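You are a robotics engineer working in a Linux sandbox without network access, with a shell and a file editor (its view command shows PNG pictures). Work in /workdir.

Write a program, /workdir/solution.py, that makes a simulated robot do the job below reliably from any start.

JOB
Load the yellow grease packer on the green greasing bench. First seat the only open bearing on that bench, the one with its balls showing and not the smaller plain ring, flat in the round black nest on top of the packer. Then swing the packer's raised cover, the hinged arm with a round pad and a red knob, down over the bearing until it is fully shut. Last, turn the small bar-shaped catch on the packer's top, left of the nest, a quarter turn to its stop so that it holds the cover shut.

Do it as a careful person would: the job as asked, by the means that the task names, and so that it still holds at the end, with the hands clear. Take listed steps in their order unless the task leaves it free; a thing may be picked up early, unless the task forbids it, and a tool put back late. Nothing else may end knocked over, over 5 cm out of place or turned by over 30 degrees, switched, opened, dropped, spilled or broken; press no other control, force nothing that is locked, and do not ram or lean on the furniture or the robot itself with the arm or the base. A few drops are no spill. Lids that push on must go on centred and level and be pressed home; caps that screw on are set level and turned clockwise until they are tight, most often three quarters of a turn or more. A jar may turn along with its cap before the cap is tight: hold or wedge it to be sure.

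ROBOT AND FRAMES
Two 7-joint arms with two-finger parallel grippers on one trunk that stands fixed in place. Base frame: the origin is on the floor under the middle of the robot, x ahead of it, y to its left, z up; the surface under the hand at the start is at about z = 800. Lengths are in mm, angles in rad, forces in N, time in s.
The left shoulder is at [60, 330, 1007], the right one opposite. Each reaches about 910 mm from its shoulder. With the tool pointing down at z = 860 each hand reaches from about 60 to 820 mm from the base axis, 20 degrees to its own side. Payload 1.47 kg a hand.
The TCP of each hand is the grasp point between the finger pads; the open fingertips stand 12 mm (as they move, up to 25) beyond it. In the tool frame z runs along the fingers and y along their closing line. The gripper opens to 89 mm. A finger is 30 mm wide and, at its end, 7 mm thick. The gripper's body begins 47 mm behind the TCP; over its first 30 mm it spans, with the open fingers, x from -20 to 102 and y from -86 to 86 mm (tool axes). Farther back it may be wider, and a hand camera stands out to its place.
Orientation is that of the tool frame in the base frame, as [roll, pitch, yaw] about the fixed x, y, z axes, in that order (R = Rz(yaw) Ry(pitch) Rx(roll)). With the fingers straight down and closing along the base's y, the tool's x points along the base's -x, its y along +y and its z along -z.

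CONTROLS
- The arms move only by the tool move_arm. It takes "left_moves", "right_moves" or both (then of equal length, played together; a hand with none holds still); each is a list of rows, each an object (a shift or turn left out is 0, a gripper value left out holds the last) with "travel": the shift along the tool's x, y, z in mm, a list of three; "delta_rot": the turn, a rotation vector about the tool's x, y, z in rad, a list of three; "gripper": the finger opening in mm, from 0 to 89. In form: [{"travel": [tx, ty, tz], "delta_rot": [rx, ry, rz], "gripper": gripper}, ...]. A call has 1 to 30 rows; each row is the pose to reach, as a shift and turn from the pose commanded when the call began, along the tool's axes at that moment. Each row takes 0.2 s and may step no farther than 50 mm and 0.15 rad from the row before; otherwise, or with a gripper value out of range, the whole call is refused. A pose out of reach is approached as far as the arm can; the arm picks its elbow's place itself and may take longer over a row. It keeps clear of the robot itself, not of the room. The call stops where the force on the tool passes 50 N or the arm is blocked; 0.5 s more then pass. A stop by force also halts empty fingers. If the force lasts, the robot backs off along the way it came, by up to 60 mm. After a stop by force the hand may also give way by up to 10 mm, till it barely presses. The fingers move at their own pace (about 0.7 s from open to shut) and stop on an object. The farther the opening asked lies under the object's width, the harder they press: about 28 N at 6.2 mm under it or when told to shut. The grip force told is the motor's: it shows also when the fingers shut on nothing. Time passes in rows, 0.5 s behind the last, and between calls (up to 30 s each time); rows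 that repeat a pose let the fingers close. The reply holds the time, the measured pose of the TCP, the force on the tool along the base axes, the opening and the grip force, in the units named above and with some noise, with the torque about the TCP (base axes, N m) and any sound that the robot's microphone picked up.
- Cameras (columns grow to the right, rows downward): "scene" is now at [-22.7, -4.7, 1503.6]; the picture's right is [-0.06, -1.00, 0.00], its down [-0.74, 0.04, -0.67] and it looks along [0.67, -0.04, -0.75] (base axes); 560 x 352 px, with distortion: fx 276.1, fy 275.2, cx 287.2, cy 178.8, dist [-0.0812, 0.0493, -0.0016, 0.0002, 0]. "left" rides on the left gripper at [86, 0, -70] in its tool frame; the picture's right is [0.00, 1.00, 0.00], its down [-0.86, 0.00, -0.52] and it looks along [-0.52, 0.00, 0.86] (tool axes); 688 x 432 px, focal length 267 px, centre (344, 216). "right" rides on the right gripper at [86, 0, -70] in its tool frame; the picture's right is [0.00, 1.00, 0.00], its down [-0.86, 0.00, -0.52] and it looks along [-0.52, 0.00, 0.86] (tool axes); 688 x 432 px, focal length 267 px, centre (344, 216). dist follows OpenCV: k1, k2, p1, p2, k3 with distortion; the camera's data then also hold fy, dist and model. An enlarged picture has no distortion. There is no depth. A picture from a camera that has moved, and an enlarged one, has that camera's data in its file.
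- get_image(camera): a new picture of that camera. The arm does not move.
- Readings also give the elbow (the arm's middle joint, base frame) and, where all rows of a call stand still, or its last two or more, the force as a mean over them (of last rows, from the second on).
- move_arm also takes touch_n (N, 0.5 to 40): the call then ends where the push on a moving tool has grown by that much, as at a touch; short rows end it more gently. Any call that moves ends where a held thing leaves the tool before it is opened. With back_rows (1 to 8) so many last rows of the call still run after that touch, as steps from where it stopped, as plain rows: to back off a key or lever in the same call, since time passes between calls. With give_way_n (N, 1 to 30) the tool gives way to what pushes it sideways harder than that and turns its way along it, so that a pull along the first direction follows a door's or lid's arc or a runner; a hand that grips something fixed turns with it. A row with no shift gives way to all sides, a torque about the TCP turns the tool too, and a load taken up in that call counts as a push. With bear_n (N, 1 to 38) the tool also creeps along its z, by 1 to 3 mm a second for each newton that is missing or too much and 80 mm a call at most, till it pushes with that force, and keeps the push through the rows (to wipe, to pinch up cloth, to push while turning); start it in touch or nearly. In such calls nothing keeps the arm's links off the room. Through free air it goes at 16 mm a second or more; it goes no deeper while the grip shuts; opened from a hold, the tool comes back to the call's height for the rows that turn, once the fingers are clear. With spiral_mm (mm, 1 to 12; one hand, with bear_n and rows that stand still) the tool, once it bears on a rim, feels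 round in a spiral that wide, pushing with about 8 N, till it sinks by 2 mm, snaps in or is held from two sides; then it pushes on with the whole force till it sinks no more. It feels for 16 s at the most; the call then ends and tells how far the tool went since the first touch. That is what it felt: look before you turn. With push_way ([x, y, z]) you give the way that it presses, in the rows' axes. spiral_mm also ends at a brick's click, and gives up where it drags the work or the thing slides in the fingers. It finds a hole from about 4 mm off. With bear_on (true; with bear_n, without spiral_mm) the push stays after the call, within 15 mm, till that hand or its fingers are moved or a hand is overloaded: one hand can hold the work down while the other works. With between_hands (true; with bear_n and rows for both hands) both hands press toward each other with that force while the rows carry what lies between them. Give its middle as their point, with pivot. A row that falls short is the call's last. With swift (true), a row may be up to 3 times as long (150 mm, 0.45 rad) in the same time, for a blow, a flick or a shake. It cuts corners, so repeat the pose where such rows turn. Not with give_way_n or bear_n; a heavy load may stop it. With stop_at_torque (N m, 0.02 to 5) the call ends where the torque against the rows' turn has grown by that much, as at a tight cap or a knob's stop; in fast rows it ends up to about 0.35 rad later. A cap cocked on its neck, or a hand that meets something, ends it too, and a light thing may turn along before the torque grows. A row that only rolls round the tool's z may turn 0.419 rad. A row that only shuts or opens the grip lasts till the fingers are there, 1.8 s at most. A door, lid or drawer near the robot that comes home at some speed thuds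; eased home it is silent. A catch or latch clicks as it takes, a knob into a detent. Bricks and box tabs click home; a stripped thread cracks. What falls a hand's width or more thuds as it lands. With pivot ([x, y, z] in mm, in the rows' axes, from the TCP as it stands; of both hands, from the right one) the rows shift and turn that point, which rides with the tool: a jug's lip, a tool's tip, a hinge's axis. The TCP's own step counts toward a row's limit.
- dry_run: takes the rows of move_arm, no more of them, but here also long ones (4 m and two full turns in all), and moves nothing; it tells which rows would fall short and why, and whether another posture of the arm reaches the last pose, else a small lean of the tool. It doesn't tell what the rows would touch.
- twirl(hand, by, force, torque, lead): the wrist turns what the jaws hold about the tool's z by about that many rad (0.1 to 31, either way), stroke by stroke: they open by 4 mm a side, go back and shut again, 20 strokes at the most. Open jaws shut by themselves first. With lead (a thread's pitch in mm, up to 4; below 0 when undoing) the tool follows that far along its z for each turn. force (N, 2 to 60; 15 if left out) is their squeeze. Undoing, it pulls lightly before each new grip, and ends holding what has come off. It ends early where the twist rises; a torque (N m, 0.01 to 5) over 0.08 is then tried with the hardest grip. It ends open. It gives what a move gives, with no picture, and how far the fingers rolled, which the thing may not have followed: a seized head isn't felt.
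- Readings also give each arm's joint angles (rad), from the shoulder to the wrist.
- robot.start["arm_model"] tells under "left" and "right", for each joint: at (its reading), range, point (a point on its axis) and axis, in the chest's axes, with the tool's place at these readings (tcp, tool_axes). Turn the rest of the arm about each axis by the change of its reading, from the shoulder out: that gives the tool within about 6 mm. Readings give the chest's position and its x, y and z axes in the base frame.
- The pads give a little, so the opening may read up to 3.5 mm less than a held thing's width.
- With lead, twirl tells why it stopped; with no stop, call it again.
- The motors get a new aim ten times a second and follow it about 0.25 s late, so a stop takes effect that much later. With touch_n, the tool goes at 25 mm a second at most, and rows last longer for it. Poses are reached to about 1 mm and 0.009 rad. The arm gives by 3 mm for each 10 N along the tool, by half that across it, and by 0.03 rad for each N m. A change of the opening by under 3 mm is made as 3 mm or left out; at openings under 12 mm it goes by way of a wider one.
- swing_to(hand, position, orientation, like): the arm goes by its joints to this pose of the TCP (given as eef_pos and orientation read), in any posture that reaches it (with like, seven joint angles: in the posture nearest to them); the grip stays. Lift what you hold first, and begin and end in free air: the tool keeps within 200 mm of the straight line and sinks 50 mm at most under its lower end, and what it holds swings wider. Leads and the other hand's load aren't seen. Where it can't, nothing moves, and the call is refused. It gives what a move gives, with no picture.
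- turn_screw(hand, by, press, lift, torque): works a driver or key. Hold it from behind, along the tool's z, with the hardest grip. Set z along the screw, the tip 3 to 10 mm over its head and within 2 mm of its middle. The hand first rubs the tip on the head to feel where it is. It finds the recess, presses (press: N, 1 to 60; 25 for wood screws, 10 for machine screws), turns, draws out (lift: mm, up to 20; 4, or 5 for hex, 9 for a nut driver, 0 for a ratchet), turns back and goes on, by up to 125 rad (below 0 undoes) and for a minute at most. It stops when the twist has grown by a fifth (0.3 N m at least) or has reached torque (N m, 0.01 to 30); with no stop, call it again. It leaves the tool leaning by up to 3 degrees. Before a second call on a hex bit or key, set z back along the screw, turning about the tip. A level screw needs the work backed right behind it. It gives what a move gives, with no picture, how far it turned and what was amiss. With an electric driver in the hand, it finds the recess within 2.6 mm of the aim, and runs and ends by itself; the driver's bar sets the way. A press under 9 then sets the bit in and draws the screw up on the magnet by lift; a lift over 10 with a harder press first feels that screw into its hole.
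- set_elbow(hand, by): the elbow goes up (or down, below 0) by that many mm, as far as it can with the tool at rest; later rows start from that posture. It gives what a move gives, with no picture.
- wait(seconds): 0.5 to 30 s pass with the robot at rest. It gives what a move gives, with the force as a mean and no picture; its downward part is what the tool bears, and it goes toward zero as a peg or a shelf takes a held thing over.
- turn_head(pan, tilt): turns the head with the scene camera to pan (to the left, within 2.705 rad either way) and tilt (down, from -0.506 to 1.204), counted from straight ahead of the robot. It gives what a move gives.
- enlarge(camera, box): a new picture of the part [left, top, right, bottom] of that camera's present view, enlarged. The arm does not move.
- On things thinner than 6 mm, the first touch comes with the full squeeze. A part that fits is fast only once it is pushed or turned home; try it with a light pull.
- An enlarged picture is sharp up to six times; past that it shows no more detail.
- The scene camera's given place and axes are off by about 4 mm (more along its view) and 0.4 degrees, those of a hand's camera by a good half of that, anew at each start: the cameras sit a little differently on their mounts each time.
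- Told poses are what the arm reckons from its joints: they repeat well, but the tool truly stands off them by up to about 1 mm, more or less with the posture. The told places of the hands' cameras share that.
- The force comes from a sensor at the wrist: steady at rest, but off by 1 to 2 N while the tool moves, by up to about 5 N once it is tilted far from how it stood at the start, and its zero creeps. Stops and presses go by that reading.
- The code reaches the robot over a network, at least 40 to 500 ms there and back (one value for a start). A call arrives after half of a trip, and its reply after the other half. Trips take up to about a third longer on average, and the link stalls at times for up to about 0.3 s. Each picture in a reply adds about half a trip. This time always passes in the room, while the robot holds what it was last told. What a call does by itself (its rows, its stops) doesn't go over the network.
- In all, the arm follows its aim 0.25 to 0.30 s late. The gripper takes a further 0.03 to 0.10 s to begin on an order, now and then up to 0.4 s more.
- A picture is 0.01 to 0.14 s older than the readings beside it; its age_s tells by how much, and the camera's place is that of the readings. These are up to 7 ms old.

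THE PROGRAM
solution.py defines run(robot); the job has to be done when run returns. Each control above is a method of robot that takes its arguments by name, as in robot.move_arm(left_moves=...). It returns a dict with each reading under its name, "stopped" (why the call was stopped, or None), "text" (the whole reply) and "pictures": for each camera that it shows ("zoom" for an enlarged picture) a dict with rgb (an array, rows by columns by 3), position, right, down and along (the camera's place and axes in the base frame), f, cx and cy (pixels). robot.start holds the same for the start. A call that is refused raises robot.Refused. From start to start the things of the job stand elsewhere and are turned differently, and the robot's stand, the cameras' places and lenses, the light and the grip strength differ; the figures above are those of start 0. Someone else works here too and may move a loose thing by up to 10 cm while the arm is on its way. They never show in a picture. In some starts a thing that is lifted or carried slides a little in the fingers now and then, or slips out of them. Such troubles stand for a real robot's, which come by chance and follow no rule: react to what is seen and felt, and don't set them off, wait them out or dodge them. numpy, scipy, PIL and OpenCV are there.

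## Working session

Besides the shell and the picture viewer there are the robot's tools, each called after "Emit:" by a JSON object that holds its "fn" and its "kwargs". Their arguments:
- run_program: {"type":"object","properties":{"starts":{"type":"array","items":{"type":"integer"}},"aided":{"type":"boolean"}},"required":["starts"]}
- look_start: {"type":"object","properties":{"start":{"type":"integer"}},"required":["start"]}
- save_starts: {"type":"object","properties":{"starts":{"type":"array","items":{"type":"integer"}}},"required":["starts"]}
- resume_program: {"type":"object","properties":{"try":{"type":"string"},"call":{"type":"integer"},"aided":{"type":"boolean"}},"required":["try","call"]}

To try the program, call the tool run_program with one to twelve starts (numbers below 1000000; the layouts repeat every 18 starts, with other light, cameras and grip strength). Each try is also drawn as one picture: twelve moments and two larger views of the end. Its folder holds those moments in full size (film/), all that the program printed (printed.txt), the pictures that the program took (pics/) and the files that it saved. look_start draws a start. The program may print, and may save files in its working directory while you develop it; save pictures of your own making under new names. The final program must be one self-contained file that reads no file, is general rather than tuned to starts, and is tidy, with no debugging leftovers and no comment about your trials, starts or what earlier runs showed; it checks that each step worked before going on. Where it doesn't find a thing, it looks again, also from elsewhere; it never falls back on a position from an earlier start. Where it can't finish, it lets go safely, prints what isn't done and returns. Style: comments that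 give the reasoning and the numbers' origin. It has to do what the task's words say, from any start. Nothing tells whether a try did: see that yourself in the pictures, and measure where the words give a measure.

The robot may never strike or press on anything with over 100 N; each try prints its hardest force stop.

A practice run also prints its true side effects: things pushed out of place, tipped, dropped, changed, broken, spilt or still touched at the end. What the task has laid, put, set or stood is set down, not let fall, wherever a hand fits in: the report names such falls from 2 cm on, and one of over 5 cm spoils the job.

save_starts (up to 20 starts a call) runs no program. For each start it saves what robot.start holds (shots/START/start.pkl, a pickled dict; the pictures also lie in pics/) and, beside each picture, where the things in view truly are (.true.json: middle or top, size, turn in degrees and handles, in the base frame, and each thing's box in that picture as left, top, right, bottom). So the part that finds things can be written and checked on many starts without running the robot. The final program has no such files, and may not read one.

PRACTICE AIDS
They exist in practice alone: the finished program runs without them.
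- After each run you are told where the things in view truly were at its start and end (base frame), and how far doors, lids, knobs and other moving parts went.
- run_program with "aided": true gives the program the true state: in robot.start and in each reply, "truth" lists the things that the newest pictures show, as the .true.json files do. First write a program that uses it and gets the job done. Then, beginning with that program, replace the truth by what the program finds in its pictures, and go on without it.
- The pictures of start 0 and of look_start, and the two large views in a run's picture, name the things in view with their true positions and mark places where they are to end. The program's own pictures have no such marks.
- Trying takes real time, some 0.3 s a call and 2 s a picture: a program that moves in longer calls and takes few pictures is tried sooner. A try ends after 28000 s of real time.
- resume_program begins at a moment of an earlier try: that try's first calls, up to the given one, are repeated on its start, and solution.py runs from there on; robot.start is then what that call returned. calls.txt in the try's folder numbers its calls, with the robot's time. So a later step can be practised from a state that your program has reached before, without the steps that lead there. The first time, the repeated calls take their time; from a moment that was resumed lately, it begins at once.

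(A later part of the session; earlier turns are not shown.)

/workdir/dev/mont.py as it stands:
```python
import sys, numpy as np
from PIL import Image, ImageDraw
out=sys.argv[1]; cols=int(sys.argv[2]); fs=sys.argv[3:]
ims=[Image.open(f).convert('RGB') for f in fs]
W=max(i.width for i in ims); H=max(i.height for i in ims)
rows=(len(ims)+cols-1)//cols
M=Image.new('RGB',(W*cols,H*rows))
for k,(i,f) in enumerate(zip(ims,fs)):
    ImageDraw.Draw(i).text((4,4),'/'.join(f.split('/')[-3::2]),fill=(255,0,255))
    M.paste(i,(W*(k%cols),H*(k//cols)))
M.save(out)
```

Emit:
{"fn": "run_program", "kwargs": {"starts": [1009,2019,3010,4004,5013,6004,7013,8004,9013,10004,11013,12005]}}

```text
start 1009: the program ran to its end; ended at 108 s after 58 calls; force stops 0; side effects: none; picture: runs/034_start1009/film.png
truly, at the start (base frame, mm): open bearing middle [282.0, -45.0, 808.0], turned -159.0 degrees; grease packer nest top [615.0, -25.0, 868.0], turned -90.0 degrees; grease packer clamp middle [741.0, -25.0, 1009.0], turned to 95.0 degrees (shut 0.0, open 95.0); grease packer catch middle [571.0, 28.0, 922.0], turned to 90.0 degrees (shut 0.0, open 90.0); grease pump lever middle [640.0, -200.0, 1024.0], turned to -0.0 degrees (shut 0.0, open 50.0); shrink freezer power switch middle [510.0, 240.0, 1000.0], turned to 90.0 degrees (shut 0.0, open 90.0); steel ball middle [670.0, -400.0, 1028.0], turned 90.0 degrees
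truly, at the end (base frame, mm): open bearing middle [615.0, -24.0, 876.0], turned -163.0 degrees; grease packer nest top [615.0, -25.0, 868.0], turned -90.0 degrees; grease packer clamp middle [617.0, -25.0, 902.0], turned to 0.2 degrees (shut 0.0, open 95.0); grease packer catch middle [580.0, 19.0, 922.0], turned to -0.0 degrees (shut 0.0, open 90.0); shrink freezer door middle [527.0, 460.0, 990.0], turned to 0.0 degrees (shut 0.0, open 115.0); shrink freezer power switch middle [510.0, 240.0, 1000.0], turned to 90.0 degrees (shut 0.0, open 90.0); grease rag middle [360.0, -298.0, 801.0], its own corners [[270.0, -232.0, 801.0], [271.0, -233.0, 803.0], [466.0, -272.0, 802.0], [466.0, -269.0, 801.0]], 53% lying open; steel ball middle [670.0, -400.0, 1028.0], turned 90.0 degrees; steel ball middle [670.0, -400.0, 1014.0], turned 90.0 degrees; steel ball middle [670.0, -400.0, 1000.0], turned 90.0 degrees; inner ring middle [370.0, 197.0, 808.0], turned 78.0 degrees; steel ball middle [670.0, -400.0, 986.0], turned 90.0 degrees; ball dispenser plunger middle [629.0, -400.0, 918.0], slid to -0.0 (shut 0.0, open 23.0)
truly, parts that move: grease packer clamp turns from 0 (shut) to 95 (open) degrees: 95 at the start, 0.2 to 95 on the way, 0.2 at the end; grease packer catch turns from 0 (shut) to 90 (open) degrees: 90 at the start, -0 to 90 on the way, -0 at the end; grease pump lever turns from 0 (shut) to 50 (open) degrees: -0 at the start, -0 to -0 on the way, -0 at the end; shrink freezer power switch turns from 0 (shut) to 90 (open) degrees: 90 at the start, 90 to 90 on the way, 90 at the end; shrink freezer door turns from 0 (shut) to 115 (open) degrees: 0 at the start, 0 to 0 on the way, 0 at the end; ball dispenser plunger slides from 0 (shut) to 23 (open) mm: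 -0 at the start, -0 to -0 on the way, -0 at the end; inner ring turns from 0 (shut) to 360 (open) degrees: -0 at the start, -0 to -0 on the way, 0 at the end; inner ring turns from 0 (shut) to 360 (open) degrees: 0 at the start, 0 to 0 on the way, 0 at the end

start 2019: the program ran to its end; ended at 120 s after 58 calls; force stops 0; side effects: none; picture: runs/034_start2019/film.png
truly, at the start (base frame, mm): open bearing middle [301.0, -9.0, 808.0], turned 29.0 degrees; grease packer nest top [615.0, -75.0, 868.0], turned -90.0 degrees; grease packer clamp middle [741.0, -75.0, 1009.0], turned to 95.0 degrees (shut 0.0, open 95.0); grease packer catch middle [571.0, -22.0, 922.0], turned to 90.0 degrees (shut 0.0, open 90.0); shrink freezer power switch middle [510.0, 190.0, 1000.0], turned to 90.0 degrees (shut 0.0, open 90.0); grease pump lever middle [640.0, -250.0, 1024.0], turned to -0.0 degrees (shut 0.0, open 50.0)
truly, at the end (base frame, mm): open bearing middle [615.0, -74.0, 876.0], turned 24.0 degrees; grease packer nest top [615.0, -75.0, 868.0], turned -90.0 degrees; grease packer clamp middle [617.0, -75.0, 902.0], turned to 0.2 degrees (shut 0.0, open 95.0); grease packer catch middle [580.0, -31.0, 922.0], turned to 0.0 degrees (shut 0.0, open 90.0); shrink freezer door middle [528.0, 410.0, 990.0], turned to 0.0 degrees (shut 0.0, open 115.0); shrink freezer power switch middle [510.0, 190.0, 1000.0], turned to 90.0 degrees (shut 0.0, open 90.0); grease rag middle [360.0, -348.0, 801.0], its own corners [[270.0, -282.0, 801.0], [271.0, -283.0, 803.0], [466.0, -322.0, 802.0], [466.0, -319.0, 801.0]], 53% lying open; steel ball middle [670.0, -450.0, 1028.0], turned 90.0 degrees; steel ball middle [670.0, -450.0, 1014.0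], turned 90.0 degrees; grease pump lever middle [640.0, -250.0, 1024.0], turned to -0.0 degrees (shut 0.0, open 50.0); steel ball middle [670.0, -450.0, 1000.0], turned 90.0 degrees; steel ball middle [670.0, -450.0, 986.0], turned 90.0 degrees; ball dispenser plunger middle [629.0, -450.0, 918.0], slid to -0.0 (shut 0.0, open 23.0); inner ring middle [370.0, 193.0, 808.0], turned 78.0 degrees; steel ball middle [670.0, -450.0, 972.0], turned 90.0 degrees
truly, parts that move: grease packer clamp turns from 0 (shut) to 95 (open) degrees: 95 at the start, 0.2 to 95 on the way, 0.2 at the end; grease packer catch turns from 0 (shut) to 90 (open) degrees: 90 at the start, 0 to 90 on the way, 0 at the end; shrink freezer power switch turns from 0 (shut) to 90 (open) degrees: 90 at the start, 90 to 90 on the way, 90 at the end; grease pump lever turns from 0 (shut) to 50 (open) degrees: -0 at the start, -0 to -0 on the way, -0 at the end; shrink freezer door turns from 0 (shut) to 115 (open) degrees: 0 at the start, 0 to 0 on the way, 0 at the end; ball dispenser plunger slides from 0 (shut) to 23 (open) mm: -0 at the start, -0 to -0 on the way, -0 at the end; inner ring turns from 0 (shut) to 360 (open) degrees: 0 at the start, 0 to 0 on the way, 0 at the end; inner ring turns from 0 (shut) to 360 (open) degrees: 0 at the start, -0.2 to 0 on the way, -0.2 at the end

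start 3010: the program ran to its end; ended at 113 s after 58 calls; force stops 0; side effects: none; picture: runs/034_start3010/film.png
truly, at the start (base frame, mm): open bearing middle [375.0, -160.0, 808.0], turned 163.0 degrees; grease packer nest top [665.0, -25.0, 868.0], turned -90.0 degrees; grease packer clamp middle [791.0, -25.0, 1009.0], turned to 95.0 degrees (shut 0.0, open 95.0); grease packer catch middle [621.0, 28.0, 922.0], turned to 90.0 degrees (shut 0.0, open 90.0); shrink freezer power switch middle [560.0, 240.0, 1000.0], turned to 90.0 degrees (shut 0.0, open 90.0); grease pump lever middle [690.0, -200.0, 1024.0], turned to -0.0 degrees (shut 0.0, open 50.0); inner ring middle [375.0, -160.0, 808.0], turned to 0.0 degrees (shut 0.0, open 360.0); inner ring middle [420.0, 100.0, 808.0], turned 78.0 degrees
truly, at the end (base frame, mm): open bearing middle [665.0, -25.0, 876.0], turned 160.0 degrees; grease packer nest top [665.0, -25.0, 868.0], turned -90.0 degrees; grease packer clamp middle [667.0, -25.0, 902.0], turned to 0.2 degrees (shut 0.0, open 95.0); grease packer catch middle [630.0, 19.0, 922.0], turned to 0.0 degrees (shut 0.0, open 90.0); shrink freezer door middle [577.0, 460.0, 990.0], turned to 0.0 degrees (shut 0.0, open 115.0); shrink freezer power switch middle [560.0, 240.0, 1000.0], turned to 90.0 degrees (shut 0.0, open 90.0); grease rag middle [410.0, -298.0, 801.0], its own corners [[320.0, -232.0, 801.0], [321.0, -233.0, 803.0], [516.0, -272.0, 802.0], [516.0, -269.0, 801.0]], 53% lying open
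truly, parts that move: grease packer clamp turns from 0 (shut) to 95 (open) degrees: 95 at the start, 0.2 to 95 on the way, 0.2 at the end; grease packer catch turns from 0 (shut) to 90 (open) degrees: 90 at the start, 0 to 90 on the way, 0 at the end; shrink freezer power switch turns from 0 (shut) to 90 (open) degrees: 90 at the start, 90 to 90 on the way, 90 at the end; grease pump lever turns from 0 (shut) to 50 (open) degrees: -0 at the start, -0 to -0 on the way, -0 at the end; inner ring turns from 0 (shut) to 360 (open) degrees: 0 at the start, 0 to 0 on the way, 0 at the end; shrink freezer door turns from 0 (shut) to 115 (open) degrees: 0 at the start, 0 to 0 on the way, 0 at the end; inner ring turns from 0 (shut) to 360 (open) degrees: 0 at the start, 0 to 0 on the way, 0 at the end; ball dispenser plunger slides from 0 (shut) to 23 (open) mm: -0 at the start, -0 to -0 on the way, -0 at the end

start 4004: the program ran to its end; ended at 101 s after 58 calls; force stops 0; side effects: none; picture: runs/034_start4004/film.png
truly, at the start (base frame, mm): open bearing middle [378.0, -21.0, 808.0], turned -80.0 degrees; grease packer nest top [615.0, -25.0, 868.0], turned -90.0 degrees; grease packer clamp middle [741.0, -25.0, 1009.0], turned to 95.0 degrees (shut 0.0, open 95.0); grease packer catch middle [571.0, 28.0, 922.0], turned to 90.0 degrees (shut 0.0, open 90.0); shrink freezer power switch middle [510.0, 240.0, 1000.0], turned to 90.0 degrees (shut 0.0, open 90.0); grease pump lever middle [640.0, -200.0, 1024.0], turned to -0.0 degrees (shut 0.0, open 50.0); shrink freezer door middle [528.0, 460.0, 990.0], turned to 0.0 degrees (shut 0.0, open 115.0); inner ring middle [370.0, 242.0, 808.0], turned 78.0 degrees
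truly, at the end (base frame, mm): open bearing middle [615.0, -25.0, 876.0], turned -85.0 degrees; grease packer nest top [615.0, -25.0, 868.0], turned -90.0 degrees; grease packer clamp middle [617.0, -25.0, 902.0], turned to 0.2 degrees (shut 0.0, open 95.0); grease packer catch middle [580.0, 19.0, 922.0], turned to -0.0 degrees (shut 0.0, open 90.0); shrink freezer door middle [528.0, 460.0, 990.0], turned to 0.0 degrees (shut 0.0, open 115.0); shrink freezer power switch middle [510.0, 240.0, 1000.0], turned to 90.0 degrees (shut 0.0, open 90.0); grease rag middle [360.0, -298.0, 801.0], its own corners [[270.0, -232.0, 801.0], [271.0, -233.0, 803.0], [466.0, -272.0, 802.0], [466.0, -269.0, 801.0]], 53% lying open; inner ring middle [370.0, 242.0, 808.0], turned 78.0 degrees; steel ball middle [670.0, -400.0, 1028.0], turned 90.0 degrees; steel ball middle [670.0, -400.0, 1014.0], turned 90.0 degrees; steel ball middle [670.0, -400.0, 1000.0], turned 90.0 degrees; steel ball middle [670.0, -400.0, 986.0], turned 90.0 degrees; ball dispenser plunger middle [629.0, -400.0, 918.0], slid to -0.0 (shut 0.0, open 23.0)
truly, parts that move: grease packer clamp turns from 0 (shut) to 95 (open) degrees: 95 at the start, 0.2 to 95 on the way, 0.2 at the end; grease packer catch turns from 0 (shut) to 90 (open) degrees: 90 at the start, -0 to 90 on the way, -0 at the end; shrink freezer power switch turns from 0 (shut) to 90 (open) degrees: 90 at the start, 90 to 90 on the way, 90 at the end; grease pump lever turns from 0 (shut) to 50 (open) degrees: -0 at the start, -0 to -0 on the way, -0 at the end; shrink freezer door turns from 0 (shut) to 115 (open) degrees: 0 at the start, 0 to 0 on the way, 0 at the end; ball dispenser plunger slides from 0 (shut) to 23 (open) mm: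 -0 at the start, -0 to -0 on the way, -0 at the end; inner ring turns from 0 (shut) to 360 (open) degrees: 0 at the start, 0 to 0 on the way, -0 at the end; inner ring turns from 0 (shut) to 360 (open) degrees: 0 at the start, 0 to 0 on the way, 0 at the end

start 5013: the program ran to its end; ended at 113 s after 58 calls; force stops 0; side effects: none; picture: runs/034_start5013/film.png
truly, at the start (base frame, mm): open bearing middle [363.0, -79.0, 808.0], turned 10.0 degrees; grease packer nest top [615.0, 25.0, 868.0], turned -90.0 degrees; grease packer clamp middle [741.0, 25.0, 1009.0], turned to 95.0 degrees (shut 0.0, open 95.0); grease packer catch middle [571.0, 78.0, 922.0], turned to 90.0 degrees (shut 0.0, open 90.0); shrink freezer power switch middle [510.0, 290.0, 1000.0], turned to 90.0 degrees (shut 0.0, open 90.0); grease pump lever middle [640.0, -150.0, 1024.0], turned to -0.0 degrees (shut 0.0, open 50.0); shrink freezer door middle [528.0, 510.0, 990.0], turned to 0.0 degrees (shut 0.0, open 115.0)
truly, at the end (base frame, mm): open bearing middle [614.0, 25.0, 876.0], turned 6.0 degrees; grease packer nest top [615.0, 25.0, 868.0], turned -90.0 degrees; grease packer clamp middle [617.0, 25.0, 902.0], turned to 0.2 degrees (shut 0.0, open 95.0); grease packer catch middle [580.0, 69.0, 922.0], turned to 0.0 degrees (shut 0.0, open 90.0); shrink freezer power switch middle [510.0, 290.0, 1000.0], turned to 90.0 degrees (shut 0.0, open 90.0); shrink freezer door middle [528.0, 510.0, 990.0], turned to 0.0 degrees (shut 0.0, open 115.0); grease rag middle [360.0, -248.0, 801.0], its own corners [[270.0, -182.0, 801.0], [271.0, -183.0, 803.0], [466.0, -222.0, 802.0], [466.0, -219.0, 801.0]], 53% lying open; steel ball middle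 [670.0, -350.0, 1028.0], turned 90.0 degrees; steel ball middle [670.0, -350.0, 1014.0], turned 90.0 degrees; steel ball middle [670.0, -350.0, 1000.0], turned 90.0 degrees
truly, parts that move: grease packer clamp turns from 0 (shut) to 95 (open) degrees: 95 at the start, 0.2 to 95 on the way, 0.2 at the end; grease packer catch turns from 0 (shut) to 90 (open) degrees: 90 at the start, -0 to 90 on the way, 0 at the end; shrink freezer power switch turns from 0 (shut) to 90 (open) degrees: 90 at the start, 90 to 90 on the way, 90 at the end; grease pump lever turns from 0 (shut) to 50 (open) degrees: -0 at the start, -0 to -0 on the way, -0 at the end; shrink freezer door turns from 0 (shut) to 115 (open) degrees: 0 at the start, 0 to 0 on the way, 0 at the end; inner ring turns from 0 (shut) to 360 (open) degrees: 0 at the start, 0 to 0 on the way, 0 at the end; ball dispenser plunger slides from 0 (shut) to 23 (open) mm: -0 at the start, -0 to -0 on the way, -0 at the end; inner ring turns from 0 (shut) to 360 (open) degrees: -0 at the start, -0 to -0 on the way, -0 at the end

start 6004: the program ran to its end; ended at 162 s after 80 calls; force stops 0; side effects: none; picture: runs/034_start6004/film.png
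truly, at the start (base frame, mm): open bearing middle [247.0, -178.0, 808.0], turned 153.0 degrees; grease packer nest top [565.0, -25.0, 868.0], turned -90.0 degrees; grease packer clamp middle [691.0, -25.0, 1009.0], turned to 95.0 degrees (shut 0.0, open 95.0); grease packer catch middle [521.0, 28.0, 922.0], turned to 90.0 degrees (shut 0.0, open 90.0); shrink freezer power switch middle [460.0, 240.0, 1000.0], turned to 90.0 degrees (shut 0.0, open 90.0); grease pump lever middle [590.0, -200.0, 1024.0], turned to -0.0 degrees (shut 0.0, open 50.0); steel ball middle [620.0, -400.0, 1014.0], turned 90.0 degrees; steel ball middle [620.0, -400.0, 1000.0], turned 90.0 degrees; shrink freezer door middle [477.0, 460.0, 990.0], turned to 0.0 degrees (shut 0.0, open 115.0); steel ball middle [620.0, -400.0, 986.0], turned 90.0 degrees; inner ring middle [247.0, -178.0, 808.0], turned to 0.0 degrees (shut 0.0, open 360.0); steel ball middle [620.0, -400.0, 972.0], turned 90.0 degrees; steel ball middle [620.0, -400.0, 959.0], turned 90.0 degrees; grease rag middle [310.0, -298.0, 801.0], its own corners [[220.0, -232.0, 801.0], [221.0, -233.0, 803.0], [416.0, -272.0, 802.0], [416.0, -269.0, 801.0]], 53% lying open; ball dispenser plunger middle [579.0, -400.0, 918.0], slid to -0.0 (shut 0.0, open 23.0); inner ring middle [320.0, -20.0, 808.0], turned 78.0 degrees
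truly, at the end (base frame, mm): open bearing middle [565.0, -24.0, 876.0], turned 146.0 degrees; grease packer nest top [565.0, -25.0, 868.0], turned -90.0 degrees; grease packer clamp middle [567.0, -25.0, 902.0], turned to 0.2 degrees (shut 0.0, open 95.0); grease packer catch middle [530.0, 19.0, 922.0], turned to -0.0 degrees (shut 0.0, open 90.0); shrink freezer door middle [477.0, 460.0, 990.0], turned to 0.0 degrees (shut 0.0, open 115.0); shrink freezer power switch middle [460.0, 240.0, 1000.0], turned to 90.0 degrees (shut 0.0, open 90.0); steel ball middle [620.0, -400.0, 1028.0], turned 90.0 degrees; steel ball middle [620.0, -400.0, 1014.0], turned 90.0 degrees; steel ball middle [620.0, -400.0, 1000.0], turned 90.0 degrees; grease rag middle [310.0, -298.0, 801.0], its own corners [[220.0, -232.0, 801.0], [221.0, -233.0, 803.0], [416.0, -272.0, 802.0], [416.0, -269.0, 801.0]], 53% lying open; steel ball middle [620.0, -400.0, 986.0], turned 90.0 degrees; ball dispenser plunger middle [579.0, -400.0, 918.0], slid to -0.0 (shut 0.0, open 23.0); steel ball middle [620.0, -400.0, 972.0], turned 90.0 degrees; steel ball middle [620.0, -400.0, 959.0], turned 90.0 degrees; grease pump lever middle [590.0, -200.0, 1024.0], turned to -0.0 degrees (shut 0.0, open 50.0); steel ball middle [620.0, -400.0, 945.0], turned 90.0 degrees
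truly, parts that move: grease packer clamp turns from 0 (shut) to 95 (open) degrees: 95 at the start, 0.2 to 95 on the way, 0.2 at the end; grease packer catch turns from 0 (shut) to 90 (open) degrees: 90 at the start, -0 to 90 on the way, -0 at the end; shrink freezer power switch turns from 0 (shut) to 90 (open) degrees: 90 at the start, 90 to 90 on the way, 90 at the end; grease pump lever turns from 0 (shut) to 50 (open) degrees: -0 at the start, -0 to -0 on the way, -0 at the end; shrink freezer door turns from 0 (shut) to 115 (open) degrees: 0 at the start, 0 to 0 on the way, 0 at the end; inner ring turns from 0 (shut) to 360 (open) degrees: 0 at the start, 0 to 0 on the way, 0 at the end; ball dispenser plunger slides from 0 (shut) to 23 (open) mm: -0 at the start, -0 to -0 on the way, -0 at the end; inner ring turns from 0 (shut) to 360 (open) degrees: -0 at the start, -0 to -0 on the way, -0 at the end
While seating the bearing, the fingers missed the bearing; beginning that step again.

start 7013: the program ran to its end; ended at 99 s after 57 calls; force stops 0; side effects: none; picture: runs/034_start7013/film.png
truly, at the start (base frame, mm): open bearing middle [446.0, 18.0, 808.0], turned 82.0 degrees; grease packer nest top [615.0, 25.0, 868.0], turned -90.0 degrees; grease packer clamp middle [741.0, 25.0, 1009.0], turned to 95.0 degrees (shut 0.0, open 95.0); grease packer catch middle [571.0, 78.0, 922.0], turned to 90.0 degrees (shut 0.0, open 90.0); grease pump lever middle [640.0, -150.0, 1024.0], turned to -0.0 degrees (shut 0.0, open 50.0); shrink freezer power switch middle [510.0, 290.0, 1000.0], turned to 90.0 degrees (shut 0.0, open 90.0); inner ring middle [446.0, 18.0, 808.0], turned to 0.0 degrees (shut 0.0, open 360.0);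 grease rag middle [360.0, -248.0, 801.0], its own corners [[270.0, -182.0, 801.0], [271.0, -183.0, 803.0], [466.0, -222.0, 802.0], [466.0, -219.0, 801.0]], 53% lying open
truly, at the end (base frame, mm): open bearing middle [614.0, 26.0, 876.0], turned 79.0 degrees; grease packer nest top [615.0, 25.0, 868.0], turned -90.0 degrees; grease packer clamp middle [617.0, 25.0, 902.0], turned to 0.2 degrees (shut 0.0, open 95.0); grease packer catch middle [580.0, 69.0, 922.0], turned to 0.0 degrees (shut 0.0, open 90.0); shrink freezer power switch middle [510.0, 290.0, 1000.0], turned to 90.0 degrees (shut 0.0, open 90.0); shrink freezer door middle [528.0, 510.0, 990.0], turned to 0.0 degrees (shut 0.0, open 115.0); grease rag middle [360.0, -248.0, 801.0], its own corners [[270.0, -182.0, 801.0], [271.0, -183.0, 803.0], [466.0, -222.0, 802.0], [466.0, -219.0, 801.0]], 53% lying open; steel ball middle [670.0, -350.0, 1028.0], turned 90.0 degrees; steel ball middle [670.0, -350.0, 1014.0], turned 90.0 degrees; inner ring middle [325.0, 190.0, 808.0], turned 78.0 degrees; steel ball middle [670.0, -350.0, 1000.0], turned 90.0 degrees
truly, parts that move: grease packer clamp turns from 0 (shut) to 95 (open) degrees: 95 at the start, 0.2 to 95 on the way, 0.2 at the end; grease packer catch turns from 0 (shut) to 90 (open) degrees: 90 at the start, -0 to 90 on the way, 0 at the end; grease pump lever turns from 0 (shut) to 50 (open) degrees: -0 at the start, -0 to -0 on the way, -0 at the end; shrink freezer power switch turns from 0 (shut) to 90 (open) degrees: 90 at the start, 90 to 90 on the way, 90 at the end; inner ring turns from 0 (shut) to 360 (open) degrees: 0 at the start, 0 to 0 on the way, 0 at the end; shrink freezer door turns from 0 (shut) to 115 (open) degrees: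 0 at the start, 0 to 0 on the way, 0 at the end; inner ring turns from 0 (shut) to 360 (open) degrees: 0 at the start, 0 to 0 on the way, 0 at the end; ball dispenser plunger slides from 0 (shut) to 23 (open) mm: -0 at the start, -0 to -0 on the way, -0 at the end

start 8004: the program ran to its end; ended at 96 s after 57 calls; force stops 0; side effects: none; picture: runs/034_start8004/film.png
truly, at the start (base frame, mm): open bearing middle [448.0, 105.0, 808.0], turned 111.0 degrees; grease packer nest top [615.0, -25.0, 868.0], turned -90.0 degrees; grease packer clamp middle [741.0, -25.0, 1009.0], turned to 95.0 degrees (shut 0.0, open 95.0); grease packer catch middle [571.0, 28.0, 922.0], turned to 90.0 degrees (shut 0.0, open 90.0); shrink freezer power switch middle [510.0, 240.0, 1000.0], turned to 90.0 degrees (shut 0.0, open 90.0); grease pump lever middle [640.0, -200.0, 1024.0], turned to -0.0 degrees (shut 0.0, open 50.0); shrink freezer door middle [528.0, 460.0, 990.0], turned to 0.0 degrees (shut 0.0, open 115.0); inner ring middle [370.0, 174.0, 808.0], turned 78.0 degrees; inner ring middle [448.0, 105.0, 808.0], turned to 0.0 degrees (shut 0.0, open 360.0)
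truly, at the end (base frame, mm): open bearing middle [615.0, -25.0, 876.0], turned 106.0 degrees; grease packer nest top [615.0, -25.0, 868.0], turned -90.0 degrees; grease packer clamp middle [617.0, -25.0, 902.0], turned to 0.2 degrees (shut 0.0, open 95.0); grease packer catch middle [580.0, 19.0, 922.0], turned to -0.0 degrees (shut 0.0, open 90.0); shrink freezer door middle [528.0, 460.0, 990.0], turned to 0.0 degrees (shut 0.0, open 115.0); shrink freezer power switch middle [510.0, 240.0, 1000.0], turned to 90.0 degrees (shut 0.0, open 90.0); grease rag middle [360.0, -298.0, 801.0], its own corners [[270.0, -232.0, 801.0], [271.0, -233.0, 803.0], [466.0, -272.0, 802.0], [466.0, -269.0, 801.0]], 53% lying open; steel ball middle [670.0, -400.0, 1028.0], turned 90.0 degrees; steel ball middle [670.0, -400.0, 1014.0], turned 90.0 degrees; steel ball middle [670.0, -400.0, 1000.0], turned 90.0 degrees; steel ball middle [670.0, -400.0, 986.0], turned 90.0 degrees; ball dispenser plunger middle [629.0, -400.0, 918.0], slid to -0.0 (shut 0.0, open 23.0)
truly, parts that move: grease packer clamp turns from 0 (shut) to 95 (open) degrees: 95 at the start, 0.2 to 95 on the way, 0.2 at the end; grease packer catch turns from 0 (shut) to 90 (open) degrees: 90 at the start, -0 to 90 on the way, -0 at the end; shrink freezer power switch turns from 0 (shut) to 90 (open) degrees: 90 at the start, 90 to 90 on the way, 90 at the end; grease pump lever turns from 0 (shut) to 50 (open) degrees: -0 at the start, -0 to -0 on the way, -0 at the end; shrink freezer door turns from 0 (shut) to 115 (open) degrees: 0 at the start, 0 to 0 on the way, 0 at the end; inner ring turns from 0 (shut) to 360 (open) degrees: 0 at the start, 0 to 0 on the way, 0 at the end; ball dispenser plunger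 slides from 0 (shut) to 23 (open) mm: -0 at the start, -0 to -0 on the way, -0 at the end; ball dispenser reset button slides from 0 (shut) to 4 (open) mm: -0 at the start, -0 to -0 on the way, -0 at the end

start 9013: the program ran to its end; ended at 102 s after 58 calls; force stops 0; side effects: none; picture: runs/034_start9013/film.png
truly, at the start (base frame, mm): open bearing middle [313.0, -74.0, 808.0], turned 162.0 degrees; grease packer nest top [615.0, -75.0, 868.0], turned -90.0 degrees; grease packer clamp middle [741.0, -75.0, 1009.0], turned to 95.0 degrees (shut 0.0, open 95.0); grease packer catch middle [571.0, -22.0, 922.0], turned to 90.0 degrees (shut 0.0, open 90.0); shrink freezer power switch middle [510.0, 190.0, 1000.0], turned to 90.0 degrees (shut 0.0, open 90.0); grease pump lever middle [640.0, -250.0, 1024.0], turned to -0.0 degrees (shut 0.0, open 50.0); shrink freezer door middle [528.0, 410.0, 990.0], turned to 0.0 degrees (shut 0.0, open 115.0); inner ring middle [287.0, 90.0, 808.0], turned 78.0 degrees
truly, at the end (base frame, mm): open bearing middle [615.0, -75.0, 876.0], turned 159.0 degrees; grease packer nest top [615.0, -75.0, 868.0], turned -90.0 degrees; grease packer clamp middle [617.0, -75.0, 902.0], turned to 0.2 degrees (shut 0.0, open 95.0); grease packer catch middle [580.0, -31.0, 922.0], turned to -0.0 degrees (shut 0.0, open 90.0); shrink freezer door middle [528.0, 410.0, 990.0], turned to 0.0 degrees (shut 0.0, open 115.0); shrink freezer power switch middle [510.0, 190.0, 1000.0], turned to 90.0 degrees (shut 0.0, open 90.0); grease rag middle [360.0, -348.0, 801.0], its own corners [[270.0, -282.0, 801.0], [271.0, -283.0, 803.0], [466.0, -322.0, 802.0], [466.0, -319.0, 801.0]], 53% lying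 open; steel ball middle [670.0, -450.0, 1028.0], turned 90.0 degrees; steel ball middle [670.0, -450.0, 1014.0], turned 90.0 degrees; grease pump lever middle [640.0, -250.0, 1024.0], turned to -0.0 degrees (shut 0.0, open 50.0); steel ball middle [670.0, -450.0, 1000.0], turned 90.0 degrees; steel ball middle [670.0, -450.0, 986.0], turned 90.0 degrees; ball dispenser plunger middle [629.0, -450.0, 918.0], slid to -0.0 (shut 0.0, open 23.0)
truly, parts that move: grease packer clamp turns from 0 (shut) to 95 (open) degrees: 95 at the start, 0.2 to 95 on the way, 0.2 at the end; grease packer catch turns from 0 (shut) to 90 (open) degrees: 90 at the start, -0 to 90 on the way, -0 at the end; shrink freezer power switch turns from 0 (shut) to 90 (open) degrees: 90 at the start, 90 to 90 on the way, 90 at the end; grease pump lever turns from 0 (shut) to 50 (open) degrees: -0 at the start, -0 to -0 on the way, -0 at the end; shrink freezer door turns from 0 (shut) to 115 (open) degrees: 0 at the start, 0 to 0 on the way, 0 at the end; ball dispenser plunger slides from 0 (shut) to 23 (open) mm: -0 at the start, -0 to -0 on the way, -0 at the end; inner ring turns from 0 (shut) to 360 (open) degrees: -0 at the start, -0 to -0 on the way, -0 at the end; inner ring turns from 0 (shut) to 360 (open) degrees: 0 at the start, 0 to 0 on the way, 0 at the end

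start 10004: the program ran to its end; ended at 102 s after 58 calls; force stops 0; side effects: none; picture: runs/034_start10004/film.png
truly, at the start (base frame, mm): open bearing middle [296.0, -162.0, 808.0], turned -16.0 degrees; grease packer nest top [565.0, -25.0, 868.0], turned -90.0 degrees; grease packer clamp middle [691.0, -25.0, 1009.0], turned to 95.0 degrees (shut 0.0, open 95.0); grease packer catch middle [521.0, 28.0, 922.0], turned to 90.0 degrees (shut 0.0, open 90.0); shrink freezer power switch middle [460.0, 240.0, 1000.0], turned to 90.0 degrees (shut 0.0, open 90.0); grease pump lever middle [590.0, -200.0, 1024.0], turned to -0.0 degrees (shut 0.0, open 50.0); shrink freezer door middle [477.0, 460.0, 990.0], turned to 0.0 degrees (shut 0.0, open 115.0); inner ring middle [320.0, 15.0, 808.0], turned 78.0 degrees; steel ball middle [620.0, -400.0, 1000.0], turned 90.0 degrees; steel ball middle [620.0, -400.0, 986.0], turned 90.0 degrees
truly, at the end (base frame, mm): open bearing middle [564.0, -25.0, 876.0], turned -19.0 degrees; grease packer nest top [565.0, -25.0, 868.0], turned -90.0 degrees; grease packer clamp middle [567.0, -25.0, 902.0], turned to 0.2 degrees (shut 0.0, open 95.0); grease packer catch middle [530.0, 19.0, 922.0], turned to -0.0 degrees (shut 0.0, open 90.0); shrink freezer door middle [477.0, 460.0, 990.0], turned to 0.0 degrees (shut 0.0, open 115.0); shrink freezer power switch middle [460.0, 240.0, 1000.0], turned to 90.0 degrees (shut 0.0, open 90.0); steel ball middle [620.0, -400.0, 1028.0], turned 90.0 degrees; steel ball middle [620.0, -400.0, 1014.0], turned 90.0 degrees; steel ball middle [620.0, -400.0, 1000.0], turned 90.0 degrees; steel ball middle [620.0, -400.0, 986.0], turned 90.0 degrees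; grease rag middle [310.0, -298.0, 801.0], its own corners [[220.0, -232.0, 801.0], [221.0, -233.0, 803.0], [416.0, -272.0, 802.0], [416.0, -269.0, 801.0]], 53% lying open; ball dispenser plunger middle [579.0, -400.0, 918.0], slid to -0.0 (shut 0.0, open 23.0); steel ball middle [620.0, -400.0, 972.0], turned 90.0 degrees; steel ball middle [620.0, -400.0, 959.0], turned 90.0 degrees; grease pump lever middle [590.0, -200.0, 1024.0], turned to -0.0 degrees (shut 0.0, open 50.0); steel ball middle [620.0, -400.0, 945.0], turned 90.0 degrees
truly, parts that move: grease packer clamp turns from 0 (shut) to 95 (open) degrees: 95 at the start, 0.2 to 95 on the way, 0.2 at the end; grease packer catch turns from 0 (shut) to 90 (open) degrees: 90 at the start, -0 to 90 on the way, -0 at the end; shrink freezer power switch turns from 0 (shut) to 90 (open) degrees: 90 at the start, 90 to 90 on the way, 90 at the end; grease pump lever turns from 0 (shut) to 50 (open) degrees: -0 at the start, -0 to -0 on the way, -0 at the end; shrink freezer door turns from 0 (shut) to 115 (open) degrees: 0 at the start, 0 to 0 on the way, 0 at the end; ball dispenser plunger slides from 0 (shut) to 23 (open) mm: -0 at the start, -0 to -0 on the way, -0 at the end; inner ring turns from 0 (shut) to 360 (open) degrees: 0 at the start, 0 to 0 on the way, 0 at the end; inner ring turns from 0 (shut) to 360 (open) degrees: 0 at the start, 0 to 0 on the way, 0 at the end

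start 11013: the program ran to its end; ended at 93 s after 57 calls; force stops 0; side effects: none; picture: runs/034_start11013/film.png
truly, at the start (base frame, mm): open bearing middle [525.0, 50.0, 808.0], turned 164.0 degrees; grease packer nest top [665.0, 25.0, 868.0], turned -90.0 degrees; grease packer clamp middle [791.0, 25.0, 1009.0], turned to 95.0 degrees (shut 0.0, open 95.0); grease packer catch middle [621.0, 78.0, 922.0], turned to 90.0 degrees (shut 0.0, open 90.0); shrink freezer power switch middle [560.0, 290.0, 1000.0], turned to 90.0 degrees (shut 0.0, open 90.0); grease pump lever middle [690.0, -150.0, 1024.0], turned to -0.0 degrees (shut 0.0, open 50.0); grease rag middle [410.0, -248.0, 801.0], its own corners [[320.0, -182.0, 801.0], [321.0, -183.0, 803.0], [516.0, -222.0, 802.0], [516.0, -219.0, 801.0]], 53% lying open; inner ring middle [420.0, 45.0, 808.0], turned 78.0 degrees
truly, at the end (base frame, mm): open bearing middle [664.0, 25.0, 876.0], turned 162.0 degrees; grease packer nest top [665.0, 25.0, 868.0], turned -90.0 degrees; grease packer clamp middle [667.0, 25.0, 902.0], turned to 0.2 degrees (shut 0.0, open 95.0); grease packer catch middle [630.0, 69.0, 922.0], turned to 0.0 degrees (shut 0.0, open 90.0); shrink freezer power switch middle [560.0, 290.0, 1000.0], turned to 90.0 degrees (shut 0.0, open 90.0); shrink freezer door middle [578.0, 510.0, 990.0], turned to 0.0 degrees (shut 0.0, open 115.0); grease rag middle [410.0, -248.0, 801.0], its own corners [[320.0, -182.0, 801.0], [321.0, -183.0, 803.0], [516.0, -222.0, 802.0], [516.0, -219.0, 801.0]], 53% lying open
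truly, parts that move: grease packer clamp turns from 0 (shut) to 95 (open) degrees: 95 at the start, 0.2 to 95 on the way, 0.2 at the end; grease packer catch turns from 0 (shut) to 90 (open) degrees: 90 at the start, -0 to 90 on the way, 0 at the end; shrink freezer power switch turns from 0 (shut) to 90 (open) degrees: 90 at the start, 90 to 90 on the way, 90 at the end; grease pump lever turns from 0 (shut) to 50 (open) degrees: -0 at the start, -0 to -0 on the way, -0 at the end; shrink freezer door turns from 0 (shut) to 115 (open) degrees: 0 at the start, 0 to 0 on the way, 0 at the end; inner ring turns from 0 (shut) to 360 (open) degrees: 0 at the start, 0 to 0 on the way, 0 at the end; ball dispenser plunger slides from 0 (shut) to 23 (open) mm: -0 at the start, -0 to -0 on the way, -0 at the end; inner ring turns from 0 (shut) to 360 (open) degrees: -0 at the start, -0 to -0 on the way, -0 at the end

start 12005: the program ran to its end; ended at 112 s after 61 calls; force stops 0; side effects: none; picture: runs/034_start12005/film.png
truly, at the start (base frame, mm): open bearing middle [468.0, 4.0, 808.0], turned 62.0 degrees; grease packer nest top [615.0, -25.0, 868.0], turned -90.0 degrees; grease packer clamp middle [741.0, -25.0, 1009.0], turned to 95.0 degrees (shut 0.0, open 95.0); grease packer catch middle [571.0, 28.0, 922.0], turned to 90.0 degrees (shut 0.0, open 90.0); shrink freezer power switch middle [510.0, 240.0, 1000.0], turned to 90.0 degrees (shut 0.0, open 90.0); grease pump lever middle [640.0, -200.0, 1024.0], turned to -0.0 degrees (shut 0.0, open 50.0); shrink freezer door middle [527.0, 460.0, 990.0], turned to 0.0 degrees (shut 0.0, open 115.0); inner ring middle [436.0, 140.0, 808.0], turned 78.0 degrees; steel ball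 middle [670.0, -400.0, 1028.0], turned 90.0 degrees; grease rag middle [360.0, -298.0, 801.0], its own corners [[270.0, -232.0, 801.0], [271.0, -233.0, 803.0], [466.0, -272.0, 802.0], [466.0, -269.0, 801.0]], 53% lying open; steel ball middle [670.0, -400.0, 1014.0], turned 90.0 degrees
truly, at the end (base frame, mm): open bearing middle [614.0, -25.0, 876.0], turned 75.0 degrees; grease packer nest top [615.0, -25.0, 868.0], turned -90.0 degrees; grease packer clamp middle [617.0, -25.0, 902.0], turned to 0.2 degrees (shut 0.0, open 95.0); grease packer catch middle [580.0, 19.0, 922.0], turned to 0.0 degrees (shut 0.0, open 90.0); shrink freezer door middle [527.0, 460.0, 990.0], turned to 0.0 degrees (shut 0.0, open 115.0); shrink freezer power switch middle [510.0, 240.0, 1000.0], turned to 90.0 degrees (shut 0.0, open 90.0); grease rag middle [360.0, -298.0, 801.0], its own corners [[270.0, -232.0, 801.0], [271.0, -233.0, 803.0], [466.0, -272.0, 802.0], [466.0, -269.0, 801.0]], 53% lying open; steel ball middle [670.0, -400.0, 1028.0], turned 90.0 degrees; steel ball middle [670.0, -400.0, 1014.0], turned 90.0 degrees; steel ball middle [670.0, -400.0, 1000.0], turned 90.0 degrees; steel ball middle [670.0, -400.0, 986.0], turned 90.0 degrees; ball dispenser plunger middle [629.0, -400.0, 918.0], slid to -0.0 (shut 0.0, open 23.0)
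truly, parts that move: grease packer clamp turns from 0 (shut) to 95 (open) degrees: 95 at the start, 0.2 to 95 on the way, 0.2 at the end; grease packer catch turns from 0 (shut) to 90 (open) degrees: 90 at the start, -0 to 90 on the way, 0 at the end; shrink freezer power switch turns from 0 (shut) to 90 (open) degrees: 90 at the start, 90 to 90 on the way, 90 at the end; grease pump lever turns from 0 (shut) to 50 (open) degrees: -0 at the start, -0 to -0 on the way, -0 at the end; shrink freezer door turns from 0 (shut) to 115 (open) degrees: 0 at the start, 0 to 0 on the way, 0 at the end; ball dispenser plunger slides from 0 (shut) to 23 (open) mm: -0 at the start, -0 to -0 on the way, -0 at the end; inner ring turns from 0 (shut) to 360 (open) degrees: -0 at the start, -0 to -0 on the way, -0 at the end; inner ring turns from 0 (shut) to 360 (open) degrees: -0 at the start, -0 to -0 on the way, -0 at the end
```

```bash
cd /workdir/runs/034_start6004 && cut -c1-220 calls.txt | sed -n 1,55p; ls pics film | head -80
```

```text
1 2.6 s move_arm
2 5.1 s move_arm
3 6.7 s turn_head
4 7.1 s get_image
5 8.8 s turn_head
6 9.2 s get_image
7 9.9 s enlarge
8 14.1 s move_arm
9 14.6 s get_image
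10 17.5 s move_arm
11 17.9 s enlarge
12 22.4 s move_arm
13 22.8 s get_image
14 23.5 s enlarge
15 25.1 s move_arm
16 25.4 s enlarge
17 28.0 s move_arm
18 29.9 s move_arm
19 31.2 s move_arm
20 35.0 s move_arm
21 36.6 s move_arm
22 39.1 s move_arm
23 39.5 s enlarge
24 41.1 s move_arm
25 42.3 s move_arm
26 44.2 s move_arm
27 46.4 s move_arm
28 49.0 s move_arm
29 51.1 s move_arm
30 51.5 s enlarge
31 53.3 s move_arm
32 53.7 s enlarge
33 54.3 s enlarge
34 58.0 s move_arm
35 59.8 s move_arm
36 61.3 s move_arm
37 62.8 s move_arm
38 63.2 s get_image
39 63.8 s enlarge
40 65.5 s move_arm
41 65.9 s enlarge
42 68.1 s move_arm
43 70.5 s move_arm
44 73.4 s move_arm
45 74.8 s move_arm
46 81.4 s move_arm
47 82.7 s move_arm
48 84.1 s turn_head
49 84.5 s get_image
50 85.3 s enlarge
51 92.0 s move_arm
52 92.4 s get_image
53 93.1 s enlarge
54 94.7 s move_arm
55 95.1 s enlarge
film:
00_0s.png
01_7s.png
02_22s.png
03_35s.png
04_46s.png
05_63s.png
06_81s.png
07_98s.png
08_111s.png
09_126s.png
10_153s.png
11_162s.png

pics:
000_left.json
000_left.png
000_right.json
000_right.png
000_scene.json
000_scene.png
005_scene.json
005_scene.png
007_scene.json
007_scene.png
008_zoom.json
008_zoom.png
010_right.json
010_right.png
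013_zoom.json
013_zoom.png
016_right.json
016_right.png
017_zoom.json
017_zoom.png
019_zoom.json
019_zoom.png
028_zoom.json
028_zoom.png
037_zoom.json
037_zoom.png
040_zoom.json
040_zoom.png
041_zoom.json
041_zoom.png
047_right.json
047_right.png
049_zoom.json
049_zoom.png
051_zoom.json
051_zoom.png
061_scene.json
061_scene.png
062_zoom.json
062_zoom.png
065_right.json
065_right.png
066_zoom.json
066_zoom.png
068_zoom.json
068_zoom.png
082_right.json
082_right.png
```

View /workdir/runs/034_start6004/film.png

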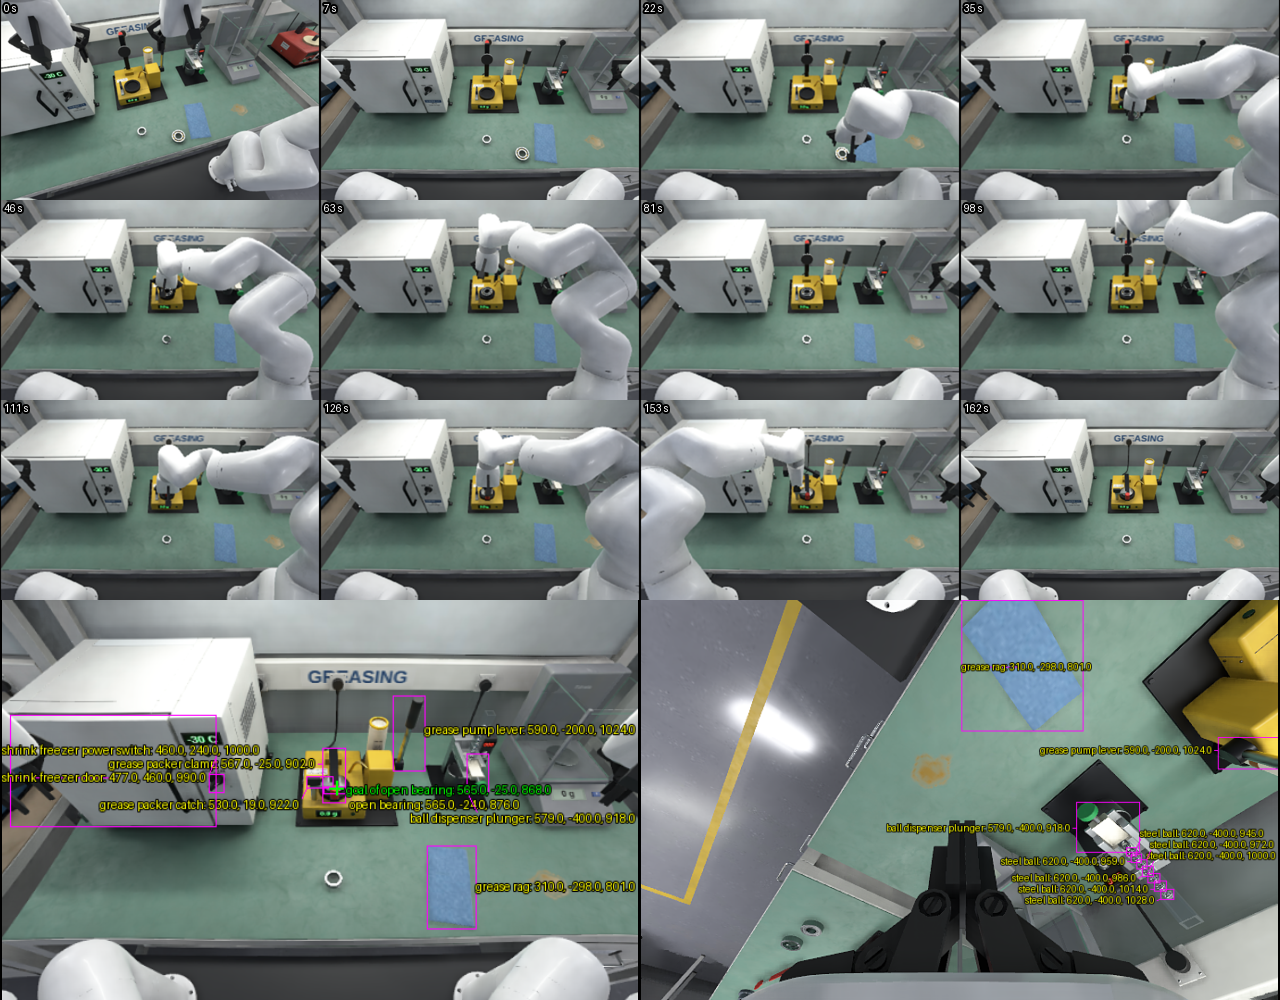

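```bash
cd /workdir && P=runs/034_start6004/pics && python3 dev/mont.py /tmp/m.png 3 $P/013_zoom.png $P/028_zoom.png $P/037_zoom.png $P/040_zoom.png $P/041_zoom.png $P/049_zoom.png $P/051_zoom.png $P/066_zoom.png $P/068_zoom.png; cat $P/040_zoom.json | head -30; cat dev/resume.py
```

```text
{"position": [481.8, -9.6, 981.9], "right": [0.2215, 0.9751, 0.0052], "down": [0.8352, -0.1925, 0.5153], "along": [0.5035, -0.1097, -0.857], "f": 523.5, "cx": 334.2, "cy": 82.5, "age_s": 0.036}
import pickle as _pickle
def _resume(robot, no, nest, yaw, seater=None):
    now = robot.start; start = _pickle.load(open(f"/workdir/shots/{no}/start.pkl", "rb"))
    robot = _Robot(robot); robot.start = start
    job = Job(robot); job.packer = Packer(nest, yaw); job.nest = np.array(nest, float)
    rep = robot.wait(seconds=0.5)
    for h in job.hands: h.note(rep, 0.0)
    job.seater = getattr(job, seater) if seater else None
    return job
```

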